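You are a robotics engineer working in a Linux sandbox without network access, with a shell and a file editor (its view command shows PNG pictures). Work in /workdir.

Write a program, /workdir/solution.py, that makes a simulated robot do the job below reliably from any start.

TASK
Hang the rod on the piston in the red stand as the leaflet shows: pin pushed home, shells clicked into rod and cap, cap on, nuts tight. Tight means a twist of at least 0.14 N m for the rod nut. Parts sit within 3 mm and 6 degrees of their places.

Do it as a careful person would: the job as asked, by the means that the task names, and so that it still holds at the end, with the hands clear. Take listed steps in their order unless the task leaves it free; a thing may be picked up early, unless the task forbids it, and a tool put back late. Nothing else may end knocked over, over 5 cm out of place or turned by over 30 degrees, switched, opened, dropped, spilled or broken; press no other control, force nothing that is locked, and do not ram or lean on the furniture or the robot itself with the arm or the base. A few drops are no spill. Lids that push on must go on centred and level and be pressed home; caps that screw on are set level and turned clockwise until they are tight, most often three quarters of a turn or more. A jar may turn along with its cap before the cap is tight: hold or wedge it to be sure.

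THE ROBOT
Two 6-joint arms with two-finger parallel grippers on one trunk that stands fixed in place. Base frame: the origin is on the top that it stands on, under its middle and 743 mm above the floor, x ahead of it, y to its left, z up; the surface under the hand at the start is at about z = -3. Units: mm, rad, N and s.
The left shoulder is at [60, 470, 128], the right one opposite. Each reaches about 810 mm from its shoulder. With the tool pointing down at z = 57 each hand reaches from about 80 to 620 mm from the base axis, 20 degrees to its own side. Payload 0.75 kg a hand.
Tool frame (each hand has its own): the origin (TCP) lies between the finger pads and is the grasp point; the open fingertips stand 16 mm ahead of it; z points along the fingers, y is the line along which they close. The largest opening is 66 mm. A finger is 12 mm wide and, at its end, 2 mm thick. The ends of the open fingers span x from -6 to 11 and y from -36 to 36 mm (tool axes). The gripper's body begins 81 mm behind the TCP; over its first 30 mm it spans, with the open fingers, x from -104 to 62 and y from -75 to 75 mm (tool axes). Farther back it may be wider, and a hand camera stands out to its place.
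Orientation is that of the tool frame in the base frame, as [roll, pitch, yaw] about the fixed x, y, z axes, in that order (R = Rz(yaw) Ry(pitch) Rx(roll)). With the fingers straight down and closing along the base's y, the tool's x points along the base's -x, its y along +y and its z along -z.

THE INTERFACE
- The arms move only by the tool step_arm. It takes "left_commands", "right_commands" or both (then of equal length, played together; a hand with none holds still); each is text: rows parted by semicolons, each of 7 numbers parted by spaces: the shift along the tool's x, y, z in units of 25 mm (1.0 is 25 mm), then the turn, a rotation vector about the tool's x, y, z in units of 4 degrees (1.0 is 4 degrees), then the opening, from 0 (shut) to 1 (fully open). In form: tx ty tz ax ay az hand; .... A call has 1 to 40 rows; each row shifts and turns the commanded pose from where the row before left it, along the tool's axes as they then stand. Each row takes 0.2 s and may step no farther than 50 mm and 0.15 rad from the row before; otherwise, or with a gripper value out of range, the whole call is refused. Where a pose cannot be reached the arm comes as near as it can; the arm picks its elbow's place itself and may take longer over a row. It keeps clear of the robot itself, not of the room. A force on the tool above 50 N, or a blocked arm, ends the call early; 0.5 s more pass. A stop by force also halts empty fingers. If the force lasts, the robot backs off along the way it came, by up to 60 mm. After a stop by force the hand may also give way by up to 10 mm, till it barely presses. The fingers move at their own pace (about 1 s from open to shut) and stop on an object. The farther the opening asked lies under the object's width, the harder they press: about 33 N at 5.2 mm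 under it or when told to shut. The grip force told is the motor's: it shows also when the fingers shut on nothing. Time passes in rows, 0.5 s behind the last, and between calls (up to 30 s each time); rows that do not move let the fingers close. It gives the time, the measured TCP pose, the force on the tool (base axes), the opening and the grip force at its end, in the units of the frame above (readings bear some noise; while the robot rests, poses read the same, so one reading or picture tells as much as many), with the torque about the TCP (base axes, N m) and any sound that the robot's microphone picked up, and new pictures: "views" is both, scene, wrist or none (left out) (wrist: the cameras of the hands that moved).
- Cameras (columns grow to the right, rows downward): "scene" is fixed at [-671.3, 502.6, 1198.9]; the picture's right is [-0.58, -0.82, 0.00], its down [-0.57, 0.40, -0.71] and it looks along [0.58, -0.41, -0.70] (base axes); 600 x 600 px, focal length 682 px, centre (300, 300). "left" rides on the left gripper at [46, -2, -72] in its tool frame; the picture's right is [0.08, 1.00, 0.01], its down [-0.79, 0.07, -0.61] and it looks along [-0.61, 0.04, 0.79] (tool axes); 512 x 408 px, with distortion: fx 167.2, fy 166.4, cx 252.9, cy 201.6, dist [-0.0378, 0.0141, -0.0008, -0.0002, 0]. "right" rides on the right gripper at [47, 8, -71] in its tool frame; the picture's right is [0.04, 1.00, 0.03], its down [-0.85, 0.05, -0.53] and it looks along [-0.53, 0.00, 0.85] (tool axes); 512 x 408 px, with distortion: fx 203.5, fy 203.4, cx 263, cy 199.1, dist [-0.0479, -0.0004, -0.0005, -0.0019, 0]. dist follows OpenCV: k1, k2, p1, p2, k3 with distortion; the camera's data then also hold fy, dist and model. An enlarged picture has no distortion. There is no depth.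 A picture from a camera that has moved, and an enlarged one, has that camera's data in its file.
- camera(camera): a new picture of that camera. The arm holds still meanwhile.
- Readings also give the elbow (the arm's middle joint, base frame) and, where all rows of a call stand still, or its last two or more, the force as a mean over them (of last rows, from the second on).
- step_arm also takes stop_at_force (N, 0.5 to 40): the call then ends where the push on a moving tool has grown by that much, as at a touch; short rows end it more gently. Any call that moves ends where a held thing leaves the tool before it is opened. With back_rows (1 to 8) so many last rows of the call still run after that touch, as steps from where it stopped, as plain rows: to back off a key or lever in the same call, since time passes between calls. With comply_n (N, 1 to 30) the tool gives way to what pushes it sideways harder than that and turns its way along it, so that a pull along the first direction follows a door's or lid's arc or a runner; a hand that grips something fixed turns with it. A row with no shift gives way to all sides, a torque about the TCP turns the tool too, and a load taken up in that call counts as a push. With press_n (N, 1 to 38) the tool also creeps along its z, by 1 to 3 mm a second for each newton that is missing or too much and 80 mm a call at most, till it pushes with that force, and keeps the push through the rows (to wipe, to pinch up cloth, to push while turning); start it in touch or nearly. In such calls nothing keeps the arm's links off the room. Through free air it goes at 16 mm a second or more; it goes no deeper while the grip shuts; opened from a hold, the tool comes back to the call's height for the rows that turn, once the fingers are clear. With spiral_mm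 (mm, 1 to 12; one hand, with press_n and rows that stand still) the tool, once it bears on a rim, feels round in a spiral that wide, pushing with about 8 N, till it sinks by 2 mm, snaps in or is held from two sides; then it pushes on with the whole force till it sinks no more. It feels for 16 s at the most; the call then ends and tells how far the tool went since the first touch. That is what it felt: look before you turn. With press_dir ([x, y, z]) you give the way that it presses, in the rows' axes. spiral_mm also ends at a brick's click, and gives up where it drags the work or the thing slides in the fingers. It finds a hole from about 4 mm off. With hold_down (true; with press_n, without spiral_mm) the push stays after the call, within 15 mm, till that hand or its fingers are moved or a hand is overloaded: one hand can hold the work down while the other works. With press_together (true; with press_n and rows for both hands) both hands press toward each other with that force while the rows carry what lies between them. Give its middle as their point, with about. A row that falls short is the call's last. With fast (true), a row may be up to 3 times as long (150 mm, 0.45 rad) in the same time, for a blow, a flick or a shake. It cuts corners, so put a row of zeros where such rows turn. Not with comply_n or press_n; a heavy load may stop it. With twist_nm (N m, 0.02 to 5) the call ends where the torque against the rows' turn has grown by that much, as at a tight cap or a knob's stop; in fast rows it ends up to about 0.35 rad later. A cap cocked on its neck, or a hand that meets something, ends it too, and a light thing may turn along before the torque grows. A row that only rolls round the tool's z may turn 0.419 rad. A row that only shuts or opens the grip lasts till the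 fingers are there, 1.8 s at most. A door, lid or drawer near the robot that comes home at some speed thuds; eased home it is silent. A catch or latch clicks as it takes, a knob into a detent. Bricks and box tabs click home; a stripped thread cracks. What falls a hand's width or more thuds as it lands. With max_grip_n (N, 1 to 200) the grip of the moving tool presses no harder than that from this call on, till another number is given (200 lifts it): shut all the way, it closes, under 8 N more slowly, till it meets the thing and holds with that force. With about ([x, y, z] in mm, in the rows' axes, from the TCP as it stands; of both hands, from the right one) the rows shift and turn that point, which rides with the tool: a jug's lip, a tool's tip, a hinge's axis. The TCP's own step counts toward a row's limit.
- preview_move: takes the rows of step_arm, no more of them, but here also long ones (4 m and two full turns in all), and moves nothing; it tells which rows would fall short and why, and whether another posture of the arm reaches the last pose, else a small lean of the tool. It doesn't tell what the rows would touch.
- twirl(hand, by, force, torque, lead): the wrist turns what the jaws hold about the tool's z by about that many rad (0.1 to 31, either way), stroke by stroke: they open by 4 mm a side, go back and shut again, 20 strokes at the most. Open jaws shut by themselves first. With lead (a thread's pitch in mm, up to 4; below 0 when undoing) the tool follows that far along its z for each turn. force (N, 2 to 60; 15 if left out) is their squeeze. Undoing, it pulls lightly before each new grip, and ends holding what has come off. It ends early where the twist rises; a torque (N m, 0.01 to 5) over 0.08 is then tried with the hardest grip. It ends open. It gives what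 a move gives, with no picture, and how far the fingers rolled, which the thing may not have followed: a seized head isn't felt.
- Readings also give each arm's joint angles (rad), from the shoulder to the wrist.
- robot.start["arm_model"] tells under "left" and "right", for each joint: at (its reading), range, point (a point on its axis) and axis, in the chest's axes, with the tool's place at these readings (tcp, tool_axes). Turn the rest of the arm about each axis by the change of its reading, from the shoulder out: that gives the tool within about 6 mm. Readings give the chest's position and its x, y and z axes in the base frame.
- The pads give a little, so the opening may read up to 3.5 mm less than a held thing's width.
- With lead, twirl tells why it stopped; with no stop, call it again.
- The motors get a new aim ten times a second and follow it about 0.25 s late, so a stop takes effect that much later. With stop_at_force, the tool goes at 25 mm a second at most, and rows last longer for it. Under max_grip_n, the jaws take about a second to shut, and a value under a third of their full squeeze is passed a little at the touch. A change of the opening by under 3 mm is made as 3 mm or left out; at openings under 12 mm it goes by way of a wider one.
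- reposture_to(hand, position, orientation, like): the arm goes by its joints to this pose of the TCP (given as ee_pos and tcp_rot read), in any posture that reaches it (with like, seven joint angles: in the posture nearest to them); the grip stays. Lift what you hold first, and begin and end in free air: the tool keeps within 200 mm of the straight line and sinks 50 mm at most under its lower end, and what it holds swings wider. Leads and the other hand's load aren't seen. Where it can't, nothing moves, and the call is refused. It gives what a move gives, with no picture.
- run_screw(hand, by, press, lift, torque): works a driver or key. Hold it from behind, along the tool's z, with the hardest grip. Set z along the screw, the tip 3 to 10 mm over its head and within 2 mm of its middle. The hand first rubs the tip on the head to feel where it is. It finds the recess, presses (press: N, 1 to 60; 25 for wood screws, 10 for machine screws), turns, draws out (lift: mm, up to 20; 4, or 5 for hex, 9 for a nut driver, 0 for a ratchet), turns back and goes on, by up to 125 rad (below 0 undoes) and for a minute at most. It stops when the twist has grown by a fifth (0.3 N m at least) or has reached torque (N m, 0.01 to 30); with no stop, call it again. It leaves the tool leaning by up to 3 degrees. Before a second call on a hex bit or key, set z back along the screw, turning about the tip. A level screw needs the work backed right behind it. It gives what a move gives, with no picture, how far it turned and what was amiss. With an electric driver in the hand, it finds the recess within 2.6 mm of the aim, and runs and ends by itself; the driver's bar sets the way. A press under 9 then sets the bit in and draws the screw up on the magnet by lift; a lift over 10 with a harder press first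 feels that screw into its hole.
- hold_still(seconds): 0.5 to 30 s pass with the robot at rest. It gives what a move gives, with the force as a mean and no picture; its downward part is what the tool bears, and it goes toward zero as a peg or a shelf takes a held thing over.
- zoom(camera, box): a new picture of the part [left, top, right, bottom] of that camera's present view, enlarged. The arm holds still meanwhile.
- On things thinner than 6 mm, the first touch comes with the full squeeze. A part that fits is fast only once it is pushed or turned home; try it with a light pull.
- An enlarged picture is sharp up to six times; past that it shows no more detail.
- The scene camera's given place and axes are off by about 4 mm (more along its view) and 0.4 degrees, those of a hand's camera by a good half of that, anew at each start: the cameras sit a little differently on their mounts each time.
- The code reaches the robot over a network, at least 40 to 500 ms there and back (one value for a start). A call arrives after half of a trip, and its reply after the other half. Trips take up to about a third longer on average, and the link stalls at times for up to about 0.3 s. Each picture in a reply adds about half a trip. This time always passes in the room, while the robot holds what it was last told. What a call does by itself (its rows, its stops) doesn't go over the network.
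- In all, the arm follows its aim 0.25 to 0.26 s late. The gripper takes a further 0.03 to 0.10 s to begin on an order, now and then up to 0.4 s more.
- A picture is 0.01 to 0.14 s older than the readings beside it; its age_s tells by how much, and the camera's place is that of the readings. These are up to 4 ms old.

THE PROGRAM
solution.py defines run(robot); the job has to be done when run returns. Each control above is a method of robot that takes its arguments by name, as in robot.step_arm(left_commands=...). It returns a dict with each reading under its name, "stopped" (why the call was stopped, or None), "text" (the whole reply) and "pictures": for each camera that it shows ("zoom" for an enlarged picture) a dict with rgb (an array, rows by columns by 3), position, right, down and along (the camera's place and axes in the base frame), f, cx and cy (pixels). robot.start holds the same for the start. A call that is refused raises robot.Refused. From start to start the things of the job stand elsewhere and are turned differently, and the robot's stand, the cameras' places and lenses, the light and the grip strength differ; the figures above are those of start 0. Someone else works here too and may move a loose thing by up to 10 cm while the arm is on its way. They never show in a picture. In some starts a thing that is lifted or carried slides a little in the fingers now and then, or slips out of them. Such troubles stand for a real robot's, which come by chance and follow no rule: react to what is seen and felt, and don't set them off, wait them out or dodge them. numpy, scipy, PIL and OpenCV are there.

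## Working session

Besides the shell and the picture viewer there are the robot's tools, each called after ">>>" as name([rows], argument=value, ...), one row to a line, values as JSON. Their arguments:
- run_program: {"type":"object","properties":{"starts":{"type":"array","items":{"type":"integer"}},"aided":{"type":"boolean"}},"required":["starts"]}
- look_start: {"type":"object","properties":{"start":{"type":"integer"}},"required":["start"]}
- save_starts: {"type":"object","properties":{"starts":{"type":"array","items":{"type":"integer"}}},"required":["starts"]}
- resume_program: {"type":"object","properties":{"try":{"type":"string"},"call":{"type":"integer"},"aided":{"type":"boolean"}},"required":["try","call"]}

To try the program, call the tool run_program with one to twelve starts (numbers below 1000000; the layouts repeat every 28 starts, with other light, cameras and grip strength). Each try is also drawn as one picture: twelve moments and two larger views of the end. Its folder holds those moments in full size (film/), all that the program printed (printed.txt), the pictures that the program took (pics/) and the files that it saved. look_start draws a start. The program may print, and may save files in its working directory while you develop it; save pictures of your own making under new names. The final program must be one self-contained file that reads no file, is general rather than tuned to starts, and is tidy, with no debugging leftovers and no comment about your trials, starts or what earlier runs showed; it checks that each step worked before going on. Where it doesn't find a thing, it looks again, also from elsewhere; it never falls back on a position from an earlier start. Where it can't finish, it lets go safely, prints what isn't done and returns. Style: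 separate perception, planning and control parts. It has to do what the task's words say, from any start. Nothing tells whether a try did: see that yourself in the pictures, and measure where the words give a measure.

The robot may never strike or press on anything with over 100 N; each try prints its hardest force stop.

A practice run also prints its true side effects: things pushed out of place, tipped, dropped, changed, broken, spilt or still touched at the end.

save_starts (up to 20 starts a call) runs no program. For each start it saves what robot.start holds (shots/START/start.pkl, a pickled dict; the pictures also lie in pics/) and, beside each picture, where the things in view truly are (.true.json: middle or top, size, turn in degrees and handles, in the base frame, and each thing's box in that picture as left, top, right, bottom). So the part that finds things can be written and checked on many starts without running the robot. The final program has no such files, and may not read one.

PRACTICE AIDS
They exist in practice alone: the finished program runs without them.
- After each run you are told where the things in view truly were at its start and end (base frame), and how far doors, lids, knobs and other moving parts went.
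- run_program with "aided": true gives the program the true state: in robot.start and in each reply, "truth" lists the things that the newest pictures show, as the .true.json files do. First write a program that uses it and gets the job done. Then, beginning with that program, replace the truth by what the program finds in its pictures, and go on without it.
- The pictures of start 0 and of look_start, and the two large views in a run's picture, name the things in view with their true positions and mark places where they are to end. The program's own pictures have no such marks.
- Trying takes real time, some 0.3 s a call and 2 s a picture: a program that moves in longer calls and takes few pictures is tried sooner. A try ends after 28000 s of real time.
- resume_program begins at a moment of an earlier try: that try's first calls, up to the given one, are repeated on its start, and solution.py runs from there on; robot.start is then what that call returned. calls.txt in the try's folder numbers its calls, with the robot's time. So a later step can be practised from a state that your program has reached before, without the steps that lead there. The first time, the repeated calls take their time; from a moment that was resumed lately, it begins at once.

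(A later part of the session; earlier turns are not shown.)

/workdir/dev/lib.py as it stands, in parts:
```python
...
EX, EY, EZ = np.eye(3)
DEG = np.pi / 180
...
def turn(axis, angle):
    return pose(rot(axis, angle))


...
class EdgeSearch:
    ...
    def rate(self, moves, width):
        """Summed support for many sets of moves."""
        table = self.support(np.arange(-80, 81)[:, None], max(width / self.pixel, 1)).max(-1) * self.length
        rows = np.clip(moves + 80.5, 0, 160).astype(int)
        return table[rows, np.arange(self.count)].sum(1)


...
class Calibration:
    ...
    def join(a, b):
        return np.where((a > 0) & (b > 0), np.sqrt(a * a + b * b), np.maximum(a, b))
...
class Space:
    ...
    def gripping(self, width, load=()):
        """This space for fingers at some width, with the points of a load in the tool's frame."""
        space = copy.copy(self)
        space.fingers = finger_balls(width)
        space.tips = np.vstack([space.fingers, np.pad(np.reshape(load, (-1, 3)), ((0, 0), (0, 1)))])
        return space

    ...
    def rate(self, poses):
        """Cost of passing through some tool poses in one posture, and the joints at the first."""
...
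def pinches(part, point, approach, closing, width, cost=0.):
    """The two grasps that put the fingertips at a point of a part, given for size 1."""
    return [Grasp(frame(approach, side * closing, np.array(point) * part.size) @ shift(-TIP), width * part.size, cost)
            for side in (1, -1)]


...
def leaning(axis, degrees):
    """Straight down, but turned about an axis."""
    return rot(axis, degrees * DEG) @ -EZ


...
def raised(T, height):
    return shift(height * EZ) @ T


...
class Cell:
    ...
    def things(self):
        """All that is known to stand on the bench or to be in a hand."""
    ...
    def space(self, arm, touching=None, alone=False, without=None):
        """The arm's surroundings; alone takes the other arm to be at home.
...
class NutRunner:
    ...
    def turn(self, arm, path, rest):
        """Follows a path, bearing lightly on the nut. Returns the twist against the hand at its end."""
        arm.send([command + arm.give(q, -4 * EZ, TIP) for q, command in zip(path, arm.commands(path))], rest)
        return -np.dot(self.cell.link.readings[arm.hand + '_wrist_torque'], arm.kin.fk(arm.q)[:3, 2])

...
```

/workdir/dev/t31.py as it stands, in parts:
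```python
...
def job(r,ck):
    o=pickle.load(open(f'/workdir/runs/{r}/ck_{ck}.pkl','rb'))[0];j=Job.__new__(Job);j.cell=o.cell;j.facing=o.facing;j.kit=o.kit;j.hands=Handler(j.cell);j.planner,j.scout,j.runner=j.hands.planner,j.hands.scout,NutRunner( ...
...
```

```bash
cd /workdir; cat src/36_job.py
```

```text
class Job:
    """The leaflet's steps."""

    TRIES = 9
    PIN_FORCE, SHELL_FORCE = 19, 43  # N at the most, in a steady push
    SHOVES = range(26, 41, 2)  # N, for a tight pin
    # How far a base may have moved since it was last seen: shifts and turns.
    PLAY = {'piston': (0.5, 0.5, 0.1, 0.003, 0.003, 0.02), 'rod': (0.3, 0.3, 0.2, 0.01, 0.01, 0.02),
            'cap': (1.5, 1.5, 0.5, 0.01, 0.01, 0.03)}

    def __init__(self, robot):
        self.cell = Cell(robot)
        self.kit, self.hands = self.cell.kit, Handler(self.cell)
        self.planner, self.scout, self.runner = self.hands.planner, self.hands.scout, NutRunner(self.hands)
        self.facing = None  # the pose in which the piston is to stand

    def steps(self):
        """What has to come about, in order, and the call that does it."""
        kit = self.kit
        return [('parts found', self.take_stock),
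                ("piston's bore within reach", self.turn_piston),
                ('rod in the piston', self.hang_rod),
                ('pin started', self.start_pin),
                ('pin pushed home', self.drive_pin),
                ('shell clicked into the rod', lambda: self.fit_shell(0, kit.rod, kit.big_end())),
                ('shell clicked into the cap', lambda: self.fit_shell(1, kit.cap, np.eye(4))),
                ('cap on', self.put_cap),
                ('first nut on', lambda: self.start_nut(0)),
                ('second nut on', lambda: self.start_nut(1)),
                *[(f'{which} nut {state}', lambda index=index: self.tighten_nut(index))
                  for state in ('run down', 'tight') for index, which in enumerate(('first', 'second'))],
                ('rod set straight', self.straighten),
                ('pin checked', self.check_pin)]

    def attempt(self, step):
        """Carries out a step. After trouble the hands get clear, and it is begun anew."""
        self.cell.link.clicked = False
        for count in range(1, self.TRIES + 1):
            try:
                return step()
            except Failed as trouble:
                print(f'Trouble: {trouble}.')
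                self.recover(put_away=count % 3 == 0)
        raise Failed('a step keeps failing')

    def recover(self, put_away):
        for arm in sorted(self.cell.arms, key=lambda arm: bool(arm.held)):
            arm.shunned.append(arm.goal)
            with contextlib.suppress(Failed):
                self.hands.get_clear(arm)
                if arm.held and put_away:
                    self.hands.put_away(arm)

    def withdraw(self):
        """Takes both hands well clear of the work."""
        for arm in self.cell.arms * 2:
            with contextlib.suppress(Failed):
                self.cell.travel(arm, arm.home, None)

    def take_stock(self):
        """Finds the parts, then measures the stand and the kit's size from three sides."""
        cell, stand, views = self.cell, self.kit.stand, []
        self.scout.take_stock()
        for arm in cell.arms:
            if cell.face(arm, [stand], stand.middle(), 220, 0.8):
                views.append(cell.picture(arm, stand.corners()))
        views.append(cell.picture(None, stand.corners()))
        for doubt in (3, 0.5):
            fit = measure(stand, views, stand.T, doubt * np.array([1, 1, 0.5, 0.001, 0.001, 0.01, 0.005]), 0.5)
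            stand.found(fit.T @ shift(stand.shape.middle * (1 - fit.size)))
            self.kit.piston.found(stand.T)
            self.kit.resize(self.kit.size * fit.size)
        self.scout.find_circlip()
        costs = [self.pin_cost(self.kit.piston.T @ twin) for twin in stand.twins]
        self.facing = self.kit.piston.T @ stand.twins[int(costs[0] > costs[1] + 10)]

    def present(self, part, goal, point):
        """Brings a part to where its way in begins, with the other hand looking on at a point.

        Returns the arm, and that way as seen from the part's base.
        """
        move, base = self.hands.fetch(part, goal), goal.bases[0]
        self.cell.face(self.cell.other(move.arm), [part, base], point, avoid=move.path @ move.grasp.T)
        return move.arm, inv(base.T) @ move.path

    def measure_base(self, base, points, arm=None):
        """Takes views of some points of a base, and sets them right on it."""
        views = self.cell.pictures(apply(base.T, points), arm)
        if base is self.kit.piston:
            views = Fit(self.kit.stand.shape, views, self.kit.stand.T, np.repeat([0.1, 0.001], 3), 1.).views
        fit = measure(base, views, base.T, self.PLAY[base.name], 0.5 if base is self.kit.piston else 1., (0, 0, 0))
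        base.found(fit.T)
        return fit.views

    def align(self, arm, base, points, doubt):
        """Measures how the held part stands to the base that it goes into."""
        part, views = arm.held, self.measure_base(base, points, arm)
        spread = doubt * np.repeat([1, min(part.extent / 2400, 0.025)], 3)
        arm.carry(part, measure(part, views, part.T, spread, 0.15, apply(inv(arm.hold), TIP)).T)

    def insert(self, arm, base, points, T, nose, stroke, force, short=5, guided=False):
        """Lines the held part up a stroke away from pose T in its base's frame, and pushes it there.

        If it stays so many mm short, it has caught: it is drawn back and lined up anew, later a little to one side.
        """
        for spread in (0, 0, 0.4, 0.6):
            aside = spread * unit(np.cross(stroke, self.planner.random.standard_normal(3)))
            arm.hover(shift(-stroke) @ base.T @ T, nose, unit(stroke))
            self.align(arm, base, points, 0.7)
            arm.hover(shift(aside - stroke) @ base.T @ T, nose, unit(stroke))
            if arm.feed(shift(aside) @ base.T @ T, nose, unit(stroke), force, guided) < short:
                return
            arm.relax()
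            arm.slide(arm.trail.pop(), 5)
        raise Failed(f'the {arm.held.name} catches on the {base.name}')

    def inspect(self, part, base, points, spread=(1, 1, 1, 0.03, 0.03, 0.03)):
        """Measures how a part that has been let go sits on its base."""
        part.found(part.T, base)
        self.cell.expose(part, apply(base.T, points).mean(0))
        views = self.measure_base(base, points)
        part.found(measure(part, views, base.T @ part.seat, spread, 0.15, (0, 0, 0)).T, base)

    def sits(self, part, T, length, angle):
        """Whether a part is out of the hands and within so many mm and degrees of pose T."""
        self.cell.things()
        limits = np.r_[np.broadcast_to(length, 3), np.broadcast_to(angle, 3) * DEG]
        return not self.cell.holder(part) and bool(np.all(np.abs(part.offset(T)) < limits))

    def turn_piston(self):
        """Turns the piston in its stand, stroke by stroke, if the pin could not be brought in as it stood.

        Shutting the fingers turns it by some degrees, so it is measured anew in each grip.
        """
        piston, hands = self.kit.piston, self.hands

        def remaining():
            return untwist(inv(piston.T) @ self.facing)[5]

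        self.scout.make_sure(piston)
        for _ in range(14):
            if abs(remaining()) < 2.5 * DEG:
                return
            plan = self.planner.swivel(piston, remaining() + 6 * DEG * np.sign(remaining()))
            require(plan, 'no hand can turn the piston')
            _, arm, grasp, path, _ = plan[0]
            hands.approach(piston, plan[0])
            hands.close_on(arm, piston, piston.T, grasp)
            piston.found(hands.sight(arm, piston, lying_spread(piston.T, 1, 0.1)))
            hold, angle = inv(piston.T) @ arm.pose(), min(remaining(), untwist(inv(path[0]) @ path[-1])[5], key=abs)
            for step in np.linspace(0, angle, len(path))[1:]:
                arm.slide(piston.T @ turn(2, step) @ hold, 3)
            piston.found(self.facing @ turn(2, angle - remaining()))
            hands.let_go(arm, Planner.STANDOFF)
            piston.found(hands.sight(arm, piston, lying_spread(piston.T, 1, 0.05)))
            self.measure_base(piston, corners((-50, -50, 10), (50, 50, 70)), arm)
        raise Failed('the piston does not turn')

    def hang_rod(self):
        kit, k = self.kit, self.kit.size
        rod, piston, nose = kit.rod, kit.piston, np.zeros(3)
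        whole, lower = corners((-40, -60, 25), (40, 60, 270)), corners((-35, -40, 25), (35, 40, 200))
        self.scout.make_sure(piston)
        self.scout.make_sure(rod, kit.bore())
        if not self.sits(rod, kit.bore(), 1.5, 4):
            goal = from_above(kit.bore(), 95 * k, [piston, kit.stand])
            arm, way = self.present(rod, goal, apply(kit.bore(), 50 * EZ))
            self.align(arm, piston, whole, 2)
            past_jaws = inv(piston.T) @ self.facing @ raised(way[-1], 35 * k)
            self.insert(arm, piston, whole, past_jaws, nose, -49 * k * EZ, 4)
            self.insert(arm, piston, lower, raised(way[-1], -2.5), nose, -34.5 * k * EZ, 8)
            self.hands.let_go(arm, 90)
            self.inspect(rod, piston, lower)
        require(self.sits(rod, kit.bore(), 1.5, 4), "the rod's eye is not in line with the piston's bore")

    def pin_goal(self):
        """The pin's way until it has passed half the rod's eye."""
        kit = self.kit
        return Goal([kit.bore() @ shift((depth - BOSS_FACE - PIN_HALF) * kit.size * EX) for depth in (-4, 10, 30)],
                    [kit.piston, kit.stand, kit.rod])

    def pin_pushes(self):
        """The (cost, tool pose) in which the shut fingers' corner bears on the rim of the pin's end."""
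        k = self.kit.size
        return [(abs(lean - 45) / 20 + abs(roll) / 100, self.kit.bore() @ shift(-PIN_HALF * k * EX) @ turn(0, roll * DEG)
                 @ frame(leaning(1, -lean), side * EY, -7 * k * EZ) @ shift(-TIP + 5 * side * EX))
                for roll in range(-75, 76, 15) for side in (1, -1) for lean in np.array([22, 30, 40, 50]) + 5 * side]

    def pin_cost(self, T):
        """How hard it would be to fit the pin if the piston had pose T."""
        kit = self.kit
        with self.cell.supposing(kit.piston, T), self.cell.supposing(kit.rod, kit.bore()):
            push = self.planner.poke(self.pin_pushes(), -36 * kit.size * T[:3, 0], 0, self.pin_goal().bases)
            return self.planner.put_cost(kit.pin, self.pin_goal()) + total(push)

    def pin_is_started(self):
        return self.sits(self.kit.pin, self.kit.bore(), (52 * self.kit.size, 3, 3), 10)

    def pin_shortfall(self):
        """Measures how many mm the pin has yet to go."""
        pin, piston = self.kit.pin, self.kit.piston
        pin.found(self.kit.bore() @ shift(pin.offset(self.kit.bore())[0] * EX))
        tail = pin.offset(piston.T)[0] - PIN_HALF * pin.size
        self.inspect(pin, piston, corners((tail - 10, -35, 12), (0, 35, 70)), (2.5, 0.3, 0.3, 0.001, 0.01, 0.01))
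        return -pin.offset(self.kit.bore())[0]

    def start_pin(self):
        kit = self.kit
        pin, piston, scene = kit.pin, kit.piston, corners((-100, -30, 17), (10, 30, 67))
        self.scout.make_sure(piston)
        self.scout.make_sure(pin, self.pin_goal().path[-1], kit.bore())
        if not self.pin_is_started():
            arm, way = self.present(pin, self.pin_goal(), apply(kit.bore(), -40 * EX))
            inward, nose = piston.T[:3, 0], PIN_HALF * kit.size * way[-1][0, :3]
            self.align(arm, piston, scene, 2)
            self.insert(arm, piston, scene, way[1], nose, 16 * kit.size * inward, 14, 7, True)
            missing = arm.feed(piston.T @ way[2], nose, inward, self.PIN_FORCE, guided=True)
            for force in self.SHOVES:
                if missing > 12:
                    missing = arm.shove(piston.T @ way[2] @ inv(arm.hold), inward, force)
            self.hands.let_go(arm)
            self.pin_shortfall()
        require(self.pin_is_started(), 'the pin is not in the bore')

    def drive_pin(self):
        """Pushes the pin on until the circlip stops it."""
        self.start_pin()
        kit = self.kit
        pin, bore, inward = kit.pin, kit.bore(), kit.bore()[:3, 0]
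        way = (pin.offset(bore)[0] - 4) * inward
        arm, start, end = self.hands.reach_for(self.pin_pushes(), way, 0, [pin, *self.pin_goal().bases])
        arm.slide(start, 5)
        arm.settle(start, loose=inward)
        arm.push(shift(-1.5 * inward) @ end, inward, self.PIN_FORCE)
        tight = arm.effort + 4 > self.PIN_FORCE
        missing = arm.push(shift(3 * inward) @ end, inward, min(arm.effort + 6, self.PIN_FORCE)) - 3
        for force in self.SHOVES:
            if tight:
                missing = arm.shove(end, inward, force)
                tight = missing > 2
        pin.found(shift(-max(missing, 0) * inward) @ bore)
        arm.relax()
        arm.slide(backed(start, 15))
        require(self.pin_shortfall() < 1.5, 'the pin does not go home')

    def check_pin(self):
        kit = self.kit
        self.cell.look_at([kit.pin, kit.piston], apply(kit.bore(), -PIN_HALF * kit.size * EX))
        if kit.piston.lost or kit.pin.lost or self.pin_shortfall() > 1.5:
            self.drive_pin()

    def choose(self, parts, index, goals):
        """Of two like parts, gives each to the goal that it can reach more easily."""
        if index == 0 and not any(part.lost or part.base or self.cell.holder(part) for part in parts):
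            parts[:] = min(itertools.permutations(parts), key=lambda order: sum(
                min(total(self.planner.delivery(*pair)), 2 * Planner.FAIR) for pair in zip(order, goals)))
        self.scout.make_sure(parts[index], goals[index].path[-1])
        return parts[index]

    def shell_goals(self):
        kit = self.kit
        return [from_above(kit.rod.T @ kit.big_end(), 62, [kit.rod]), from_above(kit.cap.T, 40, [kit.cap])]

    def shell_cost(self):
        """How hard it is to set a shell into the cap where that lies."""
        return self.planner.put_cost(self.kit.shells[1], self.shell_goals()[1]) if self.kit.cap.T[2, 2] > 0.95 else np.inf

    def fit_shell(self, index, base, seat):
        kit, link = self.kit, self.cell.link
        scene = apply(seat, corners((-15, -40, -35), (15, 40, 33)))
        for part in (kit.rod, kit.cap):
            self.scout.make_sure(part)
        if base is kit.cap and not self.cell.holder(kit.shells[1]):
            self.hands.arrange(base, self.shell_cost)
        shell = self.choose(kit.shells, index, self.shell_goals())

        def sits(length, angle):
            return self.sits(shell, base.T @ seat, *((2.5, 7) if link.clicked else (length, angle)))

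        if not sits((10, 4, 6), (50, 20, 20)):
            self.lay_shell(shell, self.shell_goals()[index], scene)
        shell.found(shell.T, base)
        for remedy, limits in ((self.centre_shell, ((1.8, 4, 6), (50, 6, 6))), (self.level_shell, (6, (4, 9, 9)))):
            if not sits(*limits):
                remedy(shell, base.T @ seat)
                self.inspect(shell, base, scene, (1, 1, 1, 0.08, 0.03, 0.03))
        require(sits((1.8, 2, 3), 6), f'the shell lies askew in the {base.name}')
        if not link.clicked:
            self.press_shell(shell, base.T @ seat)
            self.inspect(shell, base, scene, (0.5, 0.5, 0.5, 0.02, 0.005, 0.005))
        require(sits((2.5, 2.5, 0.4), 6), f'the shell has not clicked into the {base.name}')

    def lay_shell(self, shell, goal, scene):
        """Lowers a shell as far as the fingertips can go, and lets it sink into its seat."""
        base, radius = goal.bases[0], SHELL_RADIUS * shell.size
        arm, way = self.present(shell, goal, goal.path[-1][:3, 3])
        self.cell.link.clicked = False
        self.align(arm, base, np.vstack([scene, way[0][:3, 3]]), 2)
        _, y, z = apply(inv(arm.hold), TIP + np.outer(np.linspace(-5, 5, 11), EX)).T
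        height = max(np.max(-z - np.sqrt(np.maximum(radius ** 2 - y ** 2, 0))), 0) + 0.5
        self.insert(arm, base, scene, raised(way[-1], height), -radius * EZ, (height - 20) * EZ, 3, 3)
        self.hands.let_go(arm, 60)
        shell.found(base.T @ way[-1])
        self.inspect(shell, base, scene, (1, 1, 1, 0.08, 0.03, 0.03))

    def centre_shell(self, shell, T):
        """Brings a shell between the faces of its seat, which has pose T, by shutting the fingers on those."""
        poses = [(abs(lean) / 10, T @ frame(leaning(0, lean), side * EX, -26 * shell.size * EZ) @ shift(-TIP))
                 for side in (1, -1) for lean in (0, 20, -20)]
        arm, _, end = self.hands.reach_for(poses, 40 * EZ, 50, [shell.base])
        arm.slide(end, 5)
        arm.settle(end)
        arm.set_fingers(18 * shell.size)
        arm.set_fingers(35)
        arm.slide(backed(arm.pose(), 60))
        shell.found(T @ turn(0, shell.offset(T)[3]))

    def level_shell(self, shell, T):
        """Pushes a shell's raised end down until it is flush with its seat, which has pose T."""
        roll = shell.offset(T)[3]
        flush = np.sign(roll) * (10.9 * np.cos(roll) + 11.4) * shell.size * EY
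        poses = [(abs(lean) / 5, T @ frame(leaning(1, lean), side * EX, flush) @ shift(-TIP))
                 for side in (1, -1) for lean in (0, 8, -8)]
        arm, _, end = self.hands.reach_for(poses, 35 * EZ, 13 * shell.size, [shell.base])
        above = raised(end, 4 + 22 * abs(np.sin(roll)))
        arm.slide(above, 5)
        arm.settle(above)
        arm.push(end, -EZ, 6)
        arm.relax()
        arm.slide(raised(arm.pose(), 45))
        shell.found(T)

    def press_shell(self, shell, T):
        poses = [(abs(lean) / 10, T @ frame(leaning(0, lean), side * EX, leaning(0, lean) * 20.1 * shell.size) @ shift(-TIP))
                 for side in (1, -1) for lean in (0, 10, -10)]
        arm, _, end = self.hands.reach_for(poses, 30 * EZ, 6, [shell.base])
        arm.slide(raised(end, 5), 5)
        arm.settle(raised(end, 5))
        arm.push(raised(end, -4), -EZ, self.SHELL_FORCE, guided=True,
                 done=lambda: self.cell.link.clicked or arm.force > self.SHELL_FORCE)
        arm.relax()
        arm.slide(backed(arm.pose(), 60))

    def put_cap(self):
        kit = self.kit
        cap, rod, nose = kit.cap, kit.rod, np.zeros(3)
        seat, studs = kit.big_end() @ turn(0, np.pi), (STUD_TOP - ROD_LENGTH) * kit.size
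        scene = apply(kit.big_end(), corners((-15, -42, -25), (15, 42, 70)))
        self.scout.make_sure(rod)
        self.scout.make_sure(cap, rod.T @ seat)
        if not self.sits(cap, rod.T @ seat, 1.5, 4):
            arm, way = self.present(cap, from_above(rod.T @ seat, studs + 10, [rod]), apply(rod.T @ seat, -studs * EZ))
            self.align(arm, rod, scene, 2)
            self.insert(arm, rod, scene, raised(way[-1], -2.5), nose, -(studs + 4.5) * EZ, 10)
            self.hands.let_go(arm, 50)
            self.inspect(cap, rod, scene)
        require(self.sits(cap, rod.T @ seat, 1.5, 4), 'the cap does not sit on the rod')
        cap.found(cap.T, rod)

    def nut_goal(self, side):
        """A nut's way onto its stud, with as much of a first turn as a hand can give it there."""
        kit = self.kit
        top = kit.rod.T @ kit.stud(side)
        goals = [Goal([raised(top, 10), *(screwed(top, angle) for angle in np.linspace(0, spin, 4))], [kit.rod, kit.cap])
                 for spin in (2.1, 0.5)]
        return goals[int(self.planner.put_cost(kit.nuts[0], goals[0]) > Planner.FAIR)]

    def start_nut(self, index):
        """Sets a nut on its stud and gives it the first turn."""
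        kit, rod, nose = self.kit, self.kit.rod, np.zeros(3)
        self.scout.make_sure(rod)
        goals, thread = [self.nut_goal(side) for side in (-1, 1)], kit.stud(2 * index - 1, STUD_TOP - 5)
        nut = self.choose(kit.nuts, index, goals)
        if not self.sits(nut, rod.T @ thread, (3, 3, 7), (15, 15, 180)):
            arm, way = self.present(nut, goals[index], goals[index].path[1][:3, 3])
            scene = apply(way[1], corners((-25, -25, -43), (25, 25, 24)))
            self.align(arm, rod, scene, 2)
            self.insert(arm, rod, scene, raised(way[1], -5), nose, -7 * EZ, 6, 6)
            self.align(arm, rod, scene, 0.7)
            self.cell.things()
            require(norm(nut.offset(rod.T @ way[1])[:2]) < 1.1, 'the nut does not go onto its stud')
            self.runner.stroke(arm, nut, arm.pose() @ arm.hold)
            self.runner.look(arm, nut)
        require(self.sits(nut, rod.T @ thread, (3, 3, 7), (15, 15, 180)), 'the nut is not on its stud')
        nut.found(nut.T, rod)

    def tighten_nut(self, index):
        self.start_nut(index)
        self.runner.tighten(self.kit.nuts[index])

    def straighten(self):
        """Turns the rod and the piston back, as tightening the nuts has turned them in the stand."""
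        rod, piston = self.kit.rod, self.kit.piston
        upright = self.facing @ shift(BORE_HEIGHT * rod.size * EZ)
        for part in (piston, rod):
            self.scout.make_sure(part)
        if not self.sits(rod, upright, 3, (4, 4, 2.5)):
            grasps = all_round(rod, fitting_grasps(rod))
            arm, _, end = self.hands.reach_for([(grasp.cost, rod.T @ grasp.T) for grasp in grasps], 75 * EZ, 52, [rod])
            rod.found(self.hands.close_on(arm, rod, rod.T, grasps[0]._replace(T=inv(rod.T) @ end)))
            hold, angle = inv(arm.pose()) @ rod.T, rod.offset(upright)[5]
            T = upright @ turn(2, -angle - np.sign(angle) * DEG) @ inv(upright) @ arm.pose()
            arm.slide(T, 3)
            arm.settle(T)
            rod.found(arm.pose() @ hold)
            self.hands.let_go(arm, 90)
            self.inspect(rod, piston, corners((-35, -40, 25), (35, 40, 200)))
        require(self.sits(rod, upright, 3, 4), 'the rod does not stand straight')


def run(robot):
    job = Job(robot)
    steps = job.steps()
    try:
        job.cell.calibrate()
        while steps:
            job.attempt(steps[0][1])
            steps.pop(0)
    except Failed as trouble:
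        job.recover(put_away=True)
        print(f"Gave up, as {trouble}. Not done: {', '.join(name for name, _ in steps)}.")
    job.withdraw()
```

```bash
cd /workdir; cat dev/e11.py | head -120; cat dev/s.sh dev/p.sh dev/q.sh; cat dev/t29.py dev/t31.py
```

```text
from dbg import *
def hooks():
    lib.print=lambda *a:None
    wrap_(Job,'align',lambda j,r,n,a,b,*x,**k:log('align',a.held.name,'in',b.name,tw(inv(b.T)@a.pose()@a.hold),'w',a.width))
    wrap_(Job,'inspect',lambda j,r,n,p,b,*x,**k:log('inspect',p.name,'in',b.name,tw(p.seat)))
    wrap_(Handler,'close_on',lambda h,r,n,a,p,T,g:log('grip',p.name,a.hand,'dw',float(a.width-g.width)))
    wrap_(Handler,'relocate',lambda h,r,n,p,plan:log('RELOCATED',p.name,p.middle()))
    wrap_(Scout,'make_sure',lambda h,r,n,p,*a:n and log('REFOUND',p.name,p.middle(),p.T[2,:3]))
    wrap_(NutRunner,'look',lambda s,r,n,a,p:log('nutlook h',float(s.height(p)),'yaw',float(np.arctan2(p.seat[1,0],p.seat[0,0])/DEG%60),'rod',s.kit.rod.offset(s.kit.bore())[3:]*57.3))
    Q=[]
    wrap_(NutRunner,'turn',lambda s,r,n,a,p,*x,**k:Q.append('%d/%.1f'%(100*r,a.width) if len(p)==1 else '%d'%(100*r)))
    wrap_(NutRunner,'stroke',lambda s,r,n,*a:(log('stroke peak',float(r),*Q),Q.clear()))
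    f=Job.recover
    def recover(j,*a,**k): err();rel();return f(j,*a,**k)
    Job.recover=recover
    for cls,name in ((Search,'candidates'),(Scout,'size_up'),(Cell,'calibrate')):
        def quiet(*a,_f=getattr(cls,name),**k):
            S['quiet']+=1
            try: return _f(*a,**k)
            finally: S['quiet']-=1
        setattr(cls,name,quiet)
def run(robot):
    robot=begin(robot);hooks();done=0
    if robot.start['t']>0:
        o,name=resume(robot);done=int(name);j=Job.__new__(Job);j.cell=o.cell;j.facing=o.facing;j.kit=o.kit;j.hands=Handler(j.cell);j.planner,j.scout,j.runner=j.hands.planner,j.hands.scout,NutRunner(j.hands)
    else: j=Job(robot);S['cell']=j.cell
    try:
        if robot.start['t']==0: j.cell.calibrate();j.cell.truth=S.get('all');save(j,'0')
        for i,(name,f) in list(enumerate(j.steps(),1))[done:globals().get('LAST')]:
            j.attempt(f);j.cell.bench.views=[];rel();log('DONE',name);save(j,str(i))
    except Failed: j.recover(True);log('GAVE UP')
    except Exception: err();log('CRASH')
    try: j.withdraw();log('END')
    except Exception: err();log('CRASH')
#!/bin/bash
# s.sh RUN : one line per start + troubles
for d in /workdir/runs/$1*; do echo "== $(basename $d) $(grep DONE $d/out.txt | tail -1) $(tail -1 $d/out.txt | cut -c1-40)"; grep -E "ERROR|RELOC|REFOUND" $d/out.txt | sed -E "s/ERROR Failed\(//; s/ < attempt.*//; s/require:[0-9]+ < //; s/ c[0-9]+\]/]/; s/:[0-9]+//g" | cut -c1-${3:-150} | head -${2:-5}; done
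#!/bin/bash
# p.sh RUN_startN from to [exclude] [width]
awk -F'[][ ]' "\$2>=$2 && \$2<=$3" /workdir/runs/$1/out.txt | grep -v -E "${4:-XXX}" | sed -E 's/ [0-9]+s c[0-9]+//; s/ sl \[.*//; s/:[0-9]+//g; s/ \(the readings are.*measured one//; s/ERROR Failed//' | cut -c1-${5:-150}; echo
#!/bin/bash
# q.sh RUN_startN include-regex from to [width]
grep -E "$2" /workdir/runs/$1/out.txt | awk -F'[][ ]' "\$2>=${3:-0} && \$2<=${4:-99999}" | sed -E 's/ [0-9]+s c[0-9]+//; s/ sl \[.*//; s/:[0-9]+//g; s/ \(the readings are.*measured one//; s/ERROR Failed//; s/fit[0-9]+ //; s/\[[0-9, ]+\] \[/[/' | cut -c1-${5:-120}
"""t29 RUN l|r from to: joints and clearance"""
from dbg import *
r,h,a,b=sys.argv[1:5];c=pickle.load(open(f'/workdir/runs/{r}/ck_1.pkl','rb'))[0].cell;arm=c.arms[h=='r']
for n,i,k,x in load(r):
    if int(a)<=i<=int(b) and (arm.hand+'_commands' in k or k.get('hand')==arm.hand):
        q=arm.kin.read(x);s=c.space(arm).gripping(x[arm.hand+'_width']);hand,links,tips=s.body(q,False)
        print(i,k.get(arm.hand+'_commands','').count(';')+1,q,np.round(x[arm.hand+'_ee_pos']),'g %.0f %.0f %.0f own %.0f'%(*[block_distances(s.guarded,b_).min() for b_ in (hand,links[:-2],tips)],ball_clearance(np.vstack([hand,tips]),links[3:])),'OOR'*('out of reach' in x['text']))
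from dbg import *
def job(r,ck):
    o=pickle.load(open(f'/workdir/runs/{r}/ck_{ck}.pkl','rb'))[0];j=Job.__new__(Job);j.cell=o.cell;j.facing=o.facing;j.kit=o.kit;j.hands=Handler(j.cell);j.planner,j.scout,j.runner=j.hands.planner,j.hands.scout,NutRunner(j.hands);return j
def guard(s,q): h,l,f=s.body(q,False);return [round(block_distances(s.guarded,b).min()) for b in(h,l[:-2],f)]
if __name__=='__main__':
    j=job('044_start96',8);c=j.cell;nut=min(j.kit.nuts,key=lambda n:abs(n.T[1,3]))
    for a in c.arms:
        for m in j.planner.takes(a,nut,all_round(nut,fitting_grasps(nut)+lifting_grasps(nut)))[:7]:
            T=nut.T@m.grasp.T;s=c.space(a,[nut],alone=True).gripping(m.grasp.width+12);q=a.cal.reading(T,np.sign(m.q[4]));print(a.hand,'%.1f'%m.cost,T[:3,2],T[:3,1],guard(s,q),'%.0f'%s.clearance(q),(a.kin.fk(q)-T)[:2,3].round())
    for r in ('044_start101','044_start98'):
        j=job(r,3);c=j.cell;pin=j.kit.pin;print(r)
        for a in c.arms:
            for m in j.planner.puts(a,pin,fitting_grasps(pin),j.pin_goal())[::48][:4]:
                T=m.path[0]@m.grasp.T;s=c.space(a,[pin],alone=True).gripping(m.grasp.width);print(a.hand,'%.1f'%m.cost,T[:3,2],guard(s,m.q),m.q,(a.kin.fk(m.q)-T)[:2,3].round())
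```

```bash
cd /workdir; dev/s.sh 044 14 150 | head -120
```

```text
== 044_start100 [1054 1735s c245] DONE pin checked [1057 1753s c245] END
[608 944s] 'the nut does not go onto its stud') start_nut < <lambda>
[646 1000s] 'the right arm cannot move straight there') line < slide < let_go < stroke < start_nut < <lambda>
== 044_start101 [1111 2236s c254] DONE pin checked [1114 2251s c255] END
[201 448s] 'the left arm stopped: out of reach') check < send < follow < slide < hover < insert < start_pin
[216 489s] 'the left arm stopped: out of reach') check < send < follow < slide < hover < insert < start_pin
[235 532s] 'the left arm stopped: out of reach') check < send < follow < settle < hover < insert < start_pin
[264 585s] RELOCATED pin [278. 52.37 5.74]
[1060 2131s] 'the left arm stopped: stopped in row 2 (left hand): the held thing left the tool; the commanded pose is now the measured one') check < s
== 044_start104 [1355 2331s c332] DONE pin checked [1358 2341s c332] END
[507 824s] 'the shell is not where it should be') measure < sight < approach < pick < acquire < fetch < present < lay_shell < fit_shell < <lambda>
[529 874s] REFOUND shell [ 197.85 -309.48 5. ] [ 0. -0.07 1. ]
[809 1326s] 'the nut does not go onto its stud') start_nut < <lambda>
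[890 1463s] RELOCATED nut [324.77 -12.44 -0.26]
== 044_start84 [1004 1655s c242] DONE pin checked [1008 1672s c242] END
== 044_start85 [742 1120s c223] DONE second nut on [1038 1568s c253] END
[299 491s] 'the pin does not go home') drive_pin
[499 778s] RELOCATED cap [ 352.43 -117.5 12.01]
[647 991s] 'the left arm cannot move straight there') line < slide < let_go < stroke < start_nut < <lambda>
[656 1003s] 'the nut is not where it should be') measure < sight < approach < pick < acquire < fetch < present < start_nut < <lambda>
[684 1034s] REFOUND nut [586.99 152.98 1.72] [ 0.01 -0.02 1. ]
[766 1150s] 'the left arm cannot move straight there') line < slide < let_go < stroke < tighten < tighten_nut < <lambda>
[798 1187s] 'the left arm cannot move straight there') line < slide < let_go < stroke < tighten < tighten_nut < <lambda>
[819 1226s] 'the left arm cannot move straight there') line < slide < let_go < stroke < tighten < tighten_nut < <lambda>
[847 1270s] 'the left arm cannot move straight there') line < slide < let_go < stroke < tighten < tighten_nut < <lambda>
[865 1299s] 'the left arm cannot move straight there') line < slide < let_go < stroke < tighten < tighten_nut < <lambda>
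[883 1326s] 'the left arm cannot move straight there') line < slide < let_go < stroke < tighten < tighten_nut < <lambda>
[905 1357s] 'the left arm cannot move straight there') line < slide < let_go < stroke < tighten < tighten_nut < <lambda>
[956 1435s] 'the left arm cannot move straight there') line < slide < let_go < stroke < tighten < tighten_nut < <lambda>
[1028 1542s] 'the left arm cannot move straight there') line < slide < let_go < stroke < tighten < tighten_nut < <lambda>
== 044_start87 [984 1568s c250] DONE pin checked [988 1584s c251] END
[311 488s] 'the shell is not where it should be') measure < sight < approach < pick < acquire < fetch < present < lay_shell < fit_shell < <lambda>
[331 516s] REFOUND shell [ 131.74 -315.94 3.65] [-0. -0.06 1. ]
[651 989s] 'the right arm cannot move straight there') line < slide < let_go < stroke < start_nut < <lambda>
== 044_start93 [1385 2705s c344] DONE pin checked [1387 2718s c344] END
[493 918s] RELOCATED shell [297.66 -77.86 7.3 ]
[524 973s] RELOCATED shell [277.68 -27.06 9.42]
[594 1094s] 'the shell is not where it should be') measure < sight < approach < pick < acquire < relocate < arrange < fetch < present < lay_shell < fi
[678 1336s] REFOUND shell [109.21 89.67 8.71] [0. 0.07 1. ]
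== 044_start95 [952 1496s c241] DONE pin checked [957 1521s c242] END
== 044_start96 [499 890s c187] DONE cap on [704 1536s c824] END
[499 890s] 'no hand can bring the nut to its place') fetch < present < start_nut < <lambda>
[531 980s] REFOUND nut [76.48 -6.28 1.75] [-0.01 -0. 1. ]
[545 1042s] 'the right arm stopped: out of reach') check < send < follow < settle < close_on < pick < acquire < relocate < arrange < fetch < present <
[571 1108s] 'the right arm stopped: out of reach') check < send < follow < settle < close_on < pick < acquire < relocate < arrange < fetch < present <
[589 1166s] 'the right arm stopped: out of reach') check < send < follow < settle < close_on < pick < acquire < relocate < arrange < fetch < present <
[605 1221s] 'the right arm stopped: out of reach') check < send < follow < slide < close_on < pick < acquire < relocate < arrange < fetch < present < 
[623 1278s] 'the right arm stopped: out of reach') check < send < follow < settle < close_on < pick < acquire < relocate < arrange < fetch < present <
[640 1335s] 'the right arm stopped: stopped in row 1 (right hand): the force on the tool passed its limit at 59 N (the readings are from after the sto
[644 1342s] 'no hand can bring the nut to its place') fetch < present < start_nut < <lambda>
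[678 1432s] REFOUND nut [76.68 -6.61 1.89] [-0.01 -0.02 1. ]
[692 1501s] 'the right arm stopped: out of reach') check < send < follow < settle < close_on < pick < acquire < relocate < arrange < fetch < present <
[696 1508s] 'a step keeps failing') attempt < run
== 044_start97 [1086 1809s c237] DONE pin checked [1091 1833s c238] END
== 044_start98 [1046 1889s c273] DONE pin checked [1049 1906s c273] END
[216 431s] 'the left arm stopped: out of reach') check < send < follow < slide < hover < insert < start_pin
[226 445s] 'the left arm stopped: out of reach') check < send < follow < slide < hover < insert < start_pin
[236 460s] 'the left arm stopped: out of reach') check < send < follow < settle < hover < insert < start_pin
[241 473s] 'the left arm finds no clear way') connect < route < travel < hand_over < acquire < fetch < present < start_pin
[246 488s] 'the left arm finds no clear way') connect < route < travel < hand_over < acquire < fetch < present < start_pin
[272 547s] 'the right arm stopped: stopped in row 24 (right hand): the held thing left the tool; the commanded pose is now the measured one') check < 
[299 609s] REFOUND pin [ 462.66 -184.91 11.36] [ 0. -0.01 1. ]
== 044_start99 [1199 2014s c299] DONE pin checked [1203 2027s c299] END
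[438 765s] REFOUND shell [ 298.33 -263.52 10.78] [ 0. -0. 1.]
[640 1025s] 'the nut does not go onto its stud') start_nut < <lambda>
[729 1157s] 'the nut does not go onto its stud') start_nut < <lambda>
[758 1206s] 'the nut does not go onto its stud') start_nut < <lambda>
```

```bash
cd /workdir/dev; export PYTHONPATH=.:$PYTHONPATH; python3 t29.py 044_start85 l 750 800 | head -50; ./p.sh 044_start85 742 800 'fit[0-9]' 150 | head -40
```

```text
751 4 [-0.93  0.59  0.73 -0.03  1.68  0.05] [378.  38. 224.] g 327 114 340 own 21 
752 1 [-0.92  0.59  0.73 -0.03  1.68  0.05] [377.  40. 223.] g 328 114 340 own 21 
753 1 [-0.92  0.58  0.73 -0.03  1.67  0.05] [379.  40. 223.] g 329 114 341 own 21 
754 1 [-0.92  0.58  0.74 -0.03  1.67  0.05] [379.  40. 223.] g 328 114 341 own 21 
755 1 [-0.92  0.58  0.73 -0.03  1.68  0.05] [379.  40. 222.] g 328 114 341 own 21 
756 1 [-0.92  0.58  0.74 -0.03  1.67  0.05] [379.  40. 223.] g 328 114 341 own 21 
757 1 [-0.92  0.59  0.74 -0.03  1.68  0.05] [378.  40. 219.] g 327 114 339 own 21 
758 1 [-0.92  0.58  0.74 -0.04  1.66  0.05] [378.  38. 221.] g 327 114 339 own 22 
759 1 [-0.92  0.58  0.74 -0.04  1.67  0.05] [378.  38. 220.] g 327 114 339 own 22 
760 1 [-0.92  0.58  0.76 -0.04  1.65  0.05] [378.  38. 217.] g 326 114 338 own 22 
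761 1 [-0.92  0.57  0.76 -0.03  1.65  0.05] [378.  40. 221.] g 327 114 339 own 22 
762 1 [-0.92  0.57  0.76 -0.03  1.65  0.05] [378.  39. 221.] g 327 114 339 own 22 
763 3 [-0.92  0.57  0.76 -0.03  1.65  0.05] [378.  40. 220.] g 327 114 343 own 22 
764 9 [-0.86  0.79  0.37 -0.21  1.95  1.06] [379.  39. 222.] g 348 111 353 own 9 
765 4 [-0.86  0.8   0.34 -0.22  1.97  1.06] [379.  39. 222.] g 349 111 353 own 9 
766 3 [-0.86  0.8   0.35 -0.21  1.96  1.06] [380.  38. 222.] g 349 111 350 own 9 
767 4 [-0.86  0.8   0.34 -0.22  1.97  1.06] [380.  39. 222.] g 349 111 350 own 9 
768 4 [-0.86  0.8   0.35 -0.22  1.96  1.06] [380.  38. 221.] g 349 111 350 own 9 
770 3 [-0.86  0.8   0.35 -0.22  1.96  1.06] [380.  38. 221.] g 349 111 350 own 9 
771 16 [-0.93  0.6   0.65 -0.01  1.73  0.02] [380.  41. 239.] g 333 113 349 own 19 
778 4 [-0.93  0.56  0.77 -0.03  1.65  0.04] [376.  40. 222.] g 326 114 338 own 22 
779 1 [-0.93  0.57  0.75 -0.03  1.66  0.04] [378.  39. 222.] g 327 114 339 own 22 
780 1 [-0.93  0.57  0.76 -0.03  1.65  0.04] [378.  39. 222.] g 327 114 339 own 22 
781 1 [-0.93  0.57  0.76 -0.03  1.66  0.04] [377.  40. 221.] g 326 114 338 own 22 
782 1 [-0.92  0.57  0.75 -0.03  1.65  0.05] [380.  40. 222.] g 329 114 341 own 22 
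783 1 [-0.92  0.58  0.75 -0.03  1.66  0.05] [380.  41. 222.] g 329 114 341 own 22 
784 1 [-0.92  0.59  0.73 -0.03  1.67  0.05] [380.  38. 224.] g 329 114 342 own 21 
785 1 [-0.92  0.58  0.74 -0.03  1.67  0.05] [379.  40. 223.] g 328 114 341 own 21 
786 1 [-0.92  0.58  0.75 -0.03  1.66  0.05] [378.  39. 218.] g 326 114 338 own 22 
787 1 [-0.92  0.57  0.76 -0.03  1.65  0.05] [379.  38. 221.] g 327 114 340 own 22 
788 1 [-0.92  0.56  0.78 -0.03  1.64  0.05] [378.  40. 220.] g 326 114 339 own 23 
789 1 [-0.92  0.56  0.78 -0.03  1.64  0.05] [378.  40. 220.] g 326 114 339 own 23 
790 1 [-0.92  0.57  0.78 -0.03  1.64  0.05] [378.  40. 220.] g 326 114 338 own 23 
791 1 [-0.92  0.57  0.76 -0.03  1.64  0.05] [379.  38. 220.] g 326 114 339 own 22 
792 1 [-0.92  0.57  0.77 -0.03  1.65  0.05] [378.  40. 220.] g 326 114 338 own 22 
793 1 [-0.92  0.57  0.77 -0.03  1.65  0.05] [378.  40. 220.] g 326 114 338 own 22 
794 1 [-0.92  0.57  0.77 -0.03  1.65  0.05] [378.  39. 220.] g 326 114 338 own 22 
795 3 [-0.92  0.57  0.77 -0.03  1.65  0.05] [378.  39. 219.] g 326 114 342 own 22 
796 9 [-0.86  0.78  0.39 -0.21  1.94  1.06] [379.  39. 221.] g 348 111 352 own 10 
797 4 [-0.86  0.8   0.36 -0.21  1.96  1.06] [379.  39. 221.] g 349 111 353 own 9 
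798 3 [-0.86  0.8   0.36 -0.21  1.96  1.06] [379.  39. 221.] g 349 111 349 own 9 
799 4 [-0.86  0.79  0.4  -0.21  1.93  1.07] [380.  38. 214.] g 348 111 347 own 10 
800 4 [-0.86  0.78  0.43 -0.21  1.91  1.07] [380.  38. 210.] g 346 111 346 own 11 
[742] nutlook h 7.58 yaw 53.45 rod [-1.36 0.07 0.89]
[742]    TRUTH rod[ 0 -2 78] y0 t1 pin[0 0 2] y-90 t90 cap[ -1  -4 149] y0 t179 shell[ -1  -4 145] y-1 t179 shell[  0  -3 120] y180 t1 nut[  0  27 172
[742] DONE second nut on
[742] CHECKPOINT 10 call 742
[744] travel left [-0.93 0.62 0.62 -0.01 1.74 0.03] [382. 32. 240.]
[746] travel right [0.53 0.6 1.14 1.18 1.53 1.8 ] [417. -55. 222.]
[750] nutlook h 7.99 yaw 32.76 rod [-1.27 0.03 0.98]
[756] settle left 5 err [ 0.65 0.06 -0.09] deg 0.29
[762] settle left 6 err [-0.46 0.01 1. ] deg 0.39
[763] grip nut left dw -0.26
[766] ('the left arm cannot move straight there') line < slide < let_go < stroke < tighten < tighten_nut < <lambda> < attempt
[766]    TRUTH rod[ 0 -2 78] y0 t1 pin[0 0 2] y-90 t90 cap[ -1  -4 149] y0 t179 shell[ -1  -4 145] y-1 t179 shell[  0  -3 120] y180 t1 nut[  0  27 172
[771] travel left [-0.93 0.6 0.65 -0.01 1.73 0.02] [383. 35. 241.]
[773] travel right [0.55 0.19 1.69 1.27 1.13 2.66] [379. -83. 247.]
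[777] nutlook h 7.77 yaw 32.94 rod [-1.33 0.11 1.02]
[785] settle left 7 err [ 0.62 -0.09 0.58] deg 0.19
[794] settle left 9 err [-0.62 0.09 -0.04] deg 0.33
[795] grip nut left dw -0.26
[798] ('the left arm cannot move straight there') line < slide < let_go < stroke < tighten < tighten_nut < <lambda> < attempt
[798]    TRUTH rod[ 0 -2 78] y0 t1 pin[0 0 2] y-90 t90 cap[ -1  -4 149] y0 t179 shell[ -1  -4 145] y-1 t179 shell[  0  -3 120] y180 t1 nut[  0  27 172
```

```bash
cd /workdir/dev; cat dbg.py | head -120
```

```text
"""development hooks: logs, overlays, checkpoints"""
import sys,os,time,pickle,glob,functools,traceback
import lib
from lib import *
np.set_printoptions(precision=2,suppress=True,linewidth=200)
S=dict(n=0,calls=0,t=0,out=None,quiet=0,truth={})
def log(*a): print('[%d %.0fs c%.0f]'%(S['calls'],S['t'],time.process_time()),*[' '.join(str(x).split()) if isinstance(x,np.ndarray) else ('%.2f'%x if isinstance(x,float) else x) for x in a],file=S['out'] or sys.stdout)
def tw(T): return untwist(T)*[1,1,1,57.3,57.3,57.3]
def overlay(f,s=1.):
    ims=[]
    for e in f.searches:
        v=f.views[e.index];im=cv2.resize((255*(v.rgb/255.)**.7).astype(np.uint8),None,fx=s,fy=s,interpolation=cv2.INTER_CUBIC)
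        for (u,w),n,o in zip((e.uv+.5)*s-.5,e.normals,getattr(e,'found',e.length*0)/np.maximum(e.length,1e-3)):
            cv2.line(im,(int((u-1.5*n[1])*16),int((w+1.5*n[0])*16)),(int((u+1.5*n[1])*16),int((w-1.5*n[0])*16)),(0,255,0) if o>.4 else (255,0,255),1,cv2.LINE_AA,4)
        ims.append(im)
    ims+=[v.rgb for i,v in enumerate(f.views) if i not in [e.index for e in f.searches]]
    return np.hstack([cv2.resize(i,(i.shape[1]*410//i.shape[0],410),interpolation=cv2.INTER_AREA) for i in ims[:4]])
class Rec:
    def __init__(s,robot): s.robot=robot;s.start=robot.start;s.Refused=robot.Refused;s.f=open('log.pkl','wb');s.put('start',{},robot.start)
    def __getstate__(s): return {}
    def __setstate__(s,d): pass
    def put(s,n,k,r):
        pickle.dump((n,S['calls'],k,{a:b for a,b in r.items() if a!='pictures'}),s.f);s.f.flush();S['t']=r.get('t',S['t'])
        if r.get('pictures') and r.get('truth'): S['seen']=r['truth'];A=S.setdefault('all',[]);A+=[t for t in r['truth'] if not any(t['name']==o['name'] and norm(np.subtract(t['centre'],o['centre']))<5 for o in A)]
        x=[l for l in r['text'].split('\n') if not l.startswith(('left_','right_','chest','t:','picture','saved','stops so far')) and 'joints allow' not in l and l.strip()]
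        if x and n not in('start','zoom','camera'): log('  >>',n,' | '.join(x)[:300])
    def __getattr__(s,n):
        def f(**k):
            S['calls']+=1;r=getattr(s.robot,n)(**k);s.put(n,k,r);return r
        return f
def wrap_(cls,name,after):
    f=getattr(cls,name)
    @functools.wraps(f)
    def g(self,*a,**k):
        c=S['calls'];r=f(self,*a,**k)
        try: after(self,r,S['calls']-c,*a,**k)
        except Exception as e: log('logerr',name,repr(e))
        return r
    setattr(cls,name,g)
def fit_after(f,r,n,*a,**k):
    if S['quiet']: return
    S['n']+=1;who=sys._getframe(2).f_code.co_name;who=sys._getframe(3).f_code.co_name if who=='measure' else who;c=S.get('cell');nm=[p.name for p in ([c.kit.leaflet,*c.kit.fixed,*c.kit.loose] if c else []) if p.shape is f.shape]
    log('fit%d'%S['n'],who,*nm,'sc',float(f.score),[e.count for e in f.searches],f.x[:6]*[1,1,1,57.3,57.3,57.3],'sl',np.array([norm(f.slides[e.index])*e.pixel for e in f.searches]),*(['k',float(f.size)] if abs(f.size-1)>1e-3 else []))
    if S['out'] and f.views: cv2.imwrite('fit%03d.jpg'%S['n'],overlay(f)[...,::-1])
def install():
    wrap_(Fit,'__init__',fit_after)
    wrap_(Arm,'settle',lambda a,r,n,T,point=TIP,*x,**k:log('settle',a.hand,n,'err',apply(a.pose(),point)-apply(T,point),'deg',gap(a.pose(),T)[1]*57.3))
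    wrap_(Arm,'push',lambda a,r,n,T,d,f,point=TIP,*x,**k:log('push',a.hand,n,'missing',float(r),'e',float(a.effort),'err',apply(a.pose(),point)-apply(T,point),'deg',gap(a.pose(),T)[1]*57.3,'F',a.link.readings[a.hand+'_wrist_force']))
    wrap_(Calibration,'learn',lambda c,r,n,m:norm(m(c.x))>7 and log('cal rejected',c.kin.hand,m(c.x)))
    wrap_(Cell,'travel',lambda c,r,n,a,q,*x:n and log('travel',a.hand,a.q,a.pose()[:3,3].round()))
def begin(robot):
    S['out']=open('out.txt','w',buffering=1);install();return Rec(robot)
def save(obj,name):
    for v in S['cell'].bench.views: v.cache.clear()
    pickle.dump((obj,S['calls'],S['t'],S['n']),open('ck_%s.pkl'%name,'wb'));log('CHECKPOINT',name,'call',S['calls'])
def resume(robot):
    """loads the checkpoint that was saved at this moment of an earlier try"""
    for f in sorted(glob.glob('/workdir/runs/*/ck_*.key'),reverse=True):
        t,p=pickle.load(open(f,'rb'))
        if abs(t-robot.start['t'])<3 and norm(p-np.r_[robot.start['left_ee_pos'],robot.start['right_ee_pos']])<3:
            obj,S['calls'],S['t'],S['n']=pickle.load(open(f[:-3]+'pkl','rb'));c=S['cell']=getattr(obj,'cell',obj)
            log('resumed',f,t-robot.start['t']);c.link.robot=robot;c.link.readings={**c.link.readings,**robot.start};return obj,f.split('ck_')[-1][:-4]
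    raise RuntimeError('no checkpoint')
_save=save
def save(obj,name):
    r=S['cell'].link.readings;pickle.dump((r['t'],np.r_[r['left_ee_pos'],r['right_ee_pos']]),open('ck_%s.key'%name,'wb'));_save(obj,name)
def truth(*names):
    for t in S.get('seen',[]):
        if t['name'].split()[-1] in names: log('   TRUTH',t['name'],t['centre'],t['yaw'],t['tilt'],t['foot_top_z'])
def err():
    e=sys.exc_info();log('ERROR',repr(e[1])[:200],' < '.join('%s:%d'%(f.name,f.lineno) for f in traceback.extract_tb(e[2])[::-1] if f.name!='g'))
def rel():
    ps=[t for t in S.get('seen',[])+S.get('all',[]) if t['name'].endswith('piston')]
    if ps: log('   TRUTH',' '.join('%s%s y%d t%d'%(t['name'].split()[-1],(np.subtract(t['centre'],ps[0]['centre'])).astype(int),t['yaw']-ps[0]['yaw'],t['tilt']) for t in S['seen'] if t is not ps[0] and norm(np.subtract(t['centre'],ps[0]['centre'])[:2])<70))
def load(r):
    f=open(f'/workdir/runs/{r}/log.pkl','rb');L=[]
    try:
        while 1: L.append(pickle.load(f))
    except EOFError: return L
```

```bash
cd /workdir/dev; export PYTHONPATH=.:$PYTHONPATH; cat > /tmp/a.py <<'E'
from t31 import *
j=job('044_start85',10);c=j.cell;k=c.arms[0].kin;print(k.upper,k.fore,k.reach,k.crank,k.low,k.high,j.kit.size,c.bench.z)
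import lib
for nut in j.kit.nuts:
  c.things();print(nut.T[:3,3])
  for a in c.arms:
    for lean in (0,6,12,18,24):
      g=pinches(nut, 5.2 * EZ, leaning(0, lean), EX, 12.3, lean / 3)
      out=[]
      for gr in g:
        s=c.space(a,[j.kit.rod,j.kit.cap],alone=True).gripping(gr.width)
        path=[nut.T @ turn(2, -angle * DEG) for angle in range(0, 360, 15)]
        out.append(''.join('%x'%min(15,int(s.rate([raised(T, 18) @ gr.T, T @ gr.T])[0])) if s.rate([raised(T, 18) @ gr.T, T @ gr.T])[1] is not None else '.' for T in path))
      print(a.hand,lean,*out)
E
python3 /tmp/a.py; grep -n "STUD_TOP\|LUG_HEIGHT\|ROD_LENGTH" ../src/13_parts.py | head; sed -n '/^def cap_solids/,/^def /p;/^def nut_solids/,/^def /p' ../src/13_parts.py
```

```text
305.9000817260433 299.9848829524582 199.73998097526695 0.1958605278214973 [-3.05 -1.82  0.03 -3.05 -1.83 -3.05] [3.05 1.22 3.11 3.05 2.2  3.05] 1.0453911763663493 -4.3794969583464045
[381.43  32.48 200.63]
left 0 ........................ ........................
left 6 ........................ ........................
left 12 .....33f.826............ .....3332227............
left 18 ....1000.0002........... ....212111124...........
left 24 ...20000.0001........... ...4100000012...........
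right 0 ........................ ........................
right 6 ........................ ........................
right 12 ........................ ........................
right 18 ........................ ........................
right 24 3.....................32 5f....................a4
[382.71  97.41 201.82]
left 0 ....f4344566666555443a.. 666555443a......f4344566
left 6 ...10015..........f31113 11111125..........e31112
left 12 0.000016...........20000 10001117...........20011
left 18 0.00000c...........10000 0000011c...........10000
left 24 0.00000f...........10000 0000001f...........10000
right 0 ........................ ........................
right 6 ........................ ........................
right 12 ........................ ........................
right 18 ........................ ........................
right 24 ........................ ........................
3:ROD_LENGTH, STUD_OFFSET, STUD_TOP = 124.5, 30.35, 157.6
5:SHELL_RADIUS, LUG_HEIGHT, CAP_HEIGHT = 22.8, 23.6, 30.7
39:    big_end = [(13.7, 90.8), (22.8, 96.3), (37.9, 108.5), (37.9, ROD_LENGTH)] + arc(22.85, 0, -90, (0, ROD_LENGTH))
44:                Prism(2, (ROD_LENGTH, 142.5), arc(3.8, centre=(0, STUD_OFFSET * s))),
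62:        Prism(2, (-LUG_HEIGHT, 0), mirrored([(10.35, 22.9 * s), (10.35, 35 * s), (6.9, 37.75 * s)]),
233:        return shift(EZ * ROD_LENGTH * self.size)
235:    def stud(self, side, height=STUD_TOP):
def cap_solids():
    """The cap, placed like a shell."""
    ring = mirrored([(11.1, -CAP_HEIGHT), (22.9, -20.5)] + arc(22.85, 0, -90))
    return [Prism(0, (-10.45, 10.45), ring)] + both_sides(lambda s: [
        Prism(2, (-LUG_HEIGHT, 0), mirrored([(10.35, 22.9 * s), (10.35, 35 * s), (6.9, 37.75 * s)]),
              arc(4.2, centre=(0, STUD_OFFSET * s)))])


def nut_solids():
def nut_solids():
    """A nut, from the underside of its flange. The fingers find it narrowest along x."""
    return [Prism(2, (0, 1.5), arc(7.55), arc(4.1)), Prism(2, (1.5, NUT_HEIGHT), arc(6.9)[::4], arc(4.1))]


def box_solid(low, high):
```

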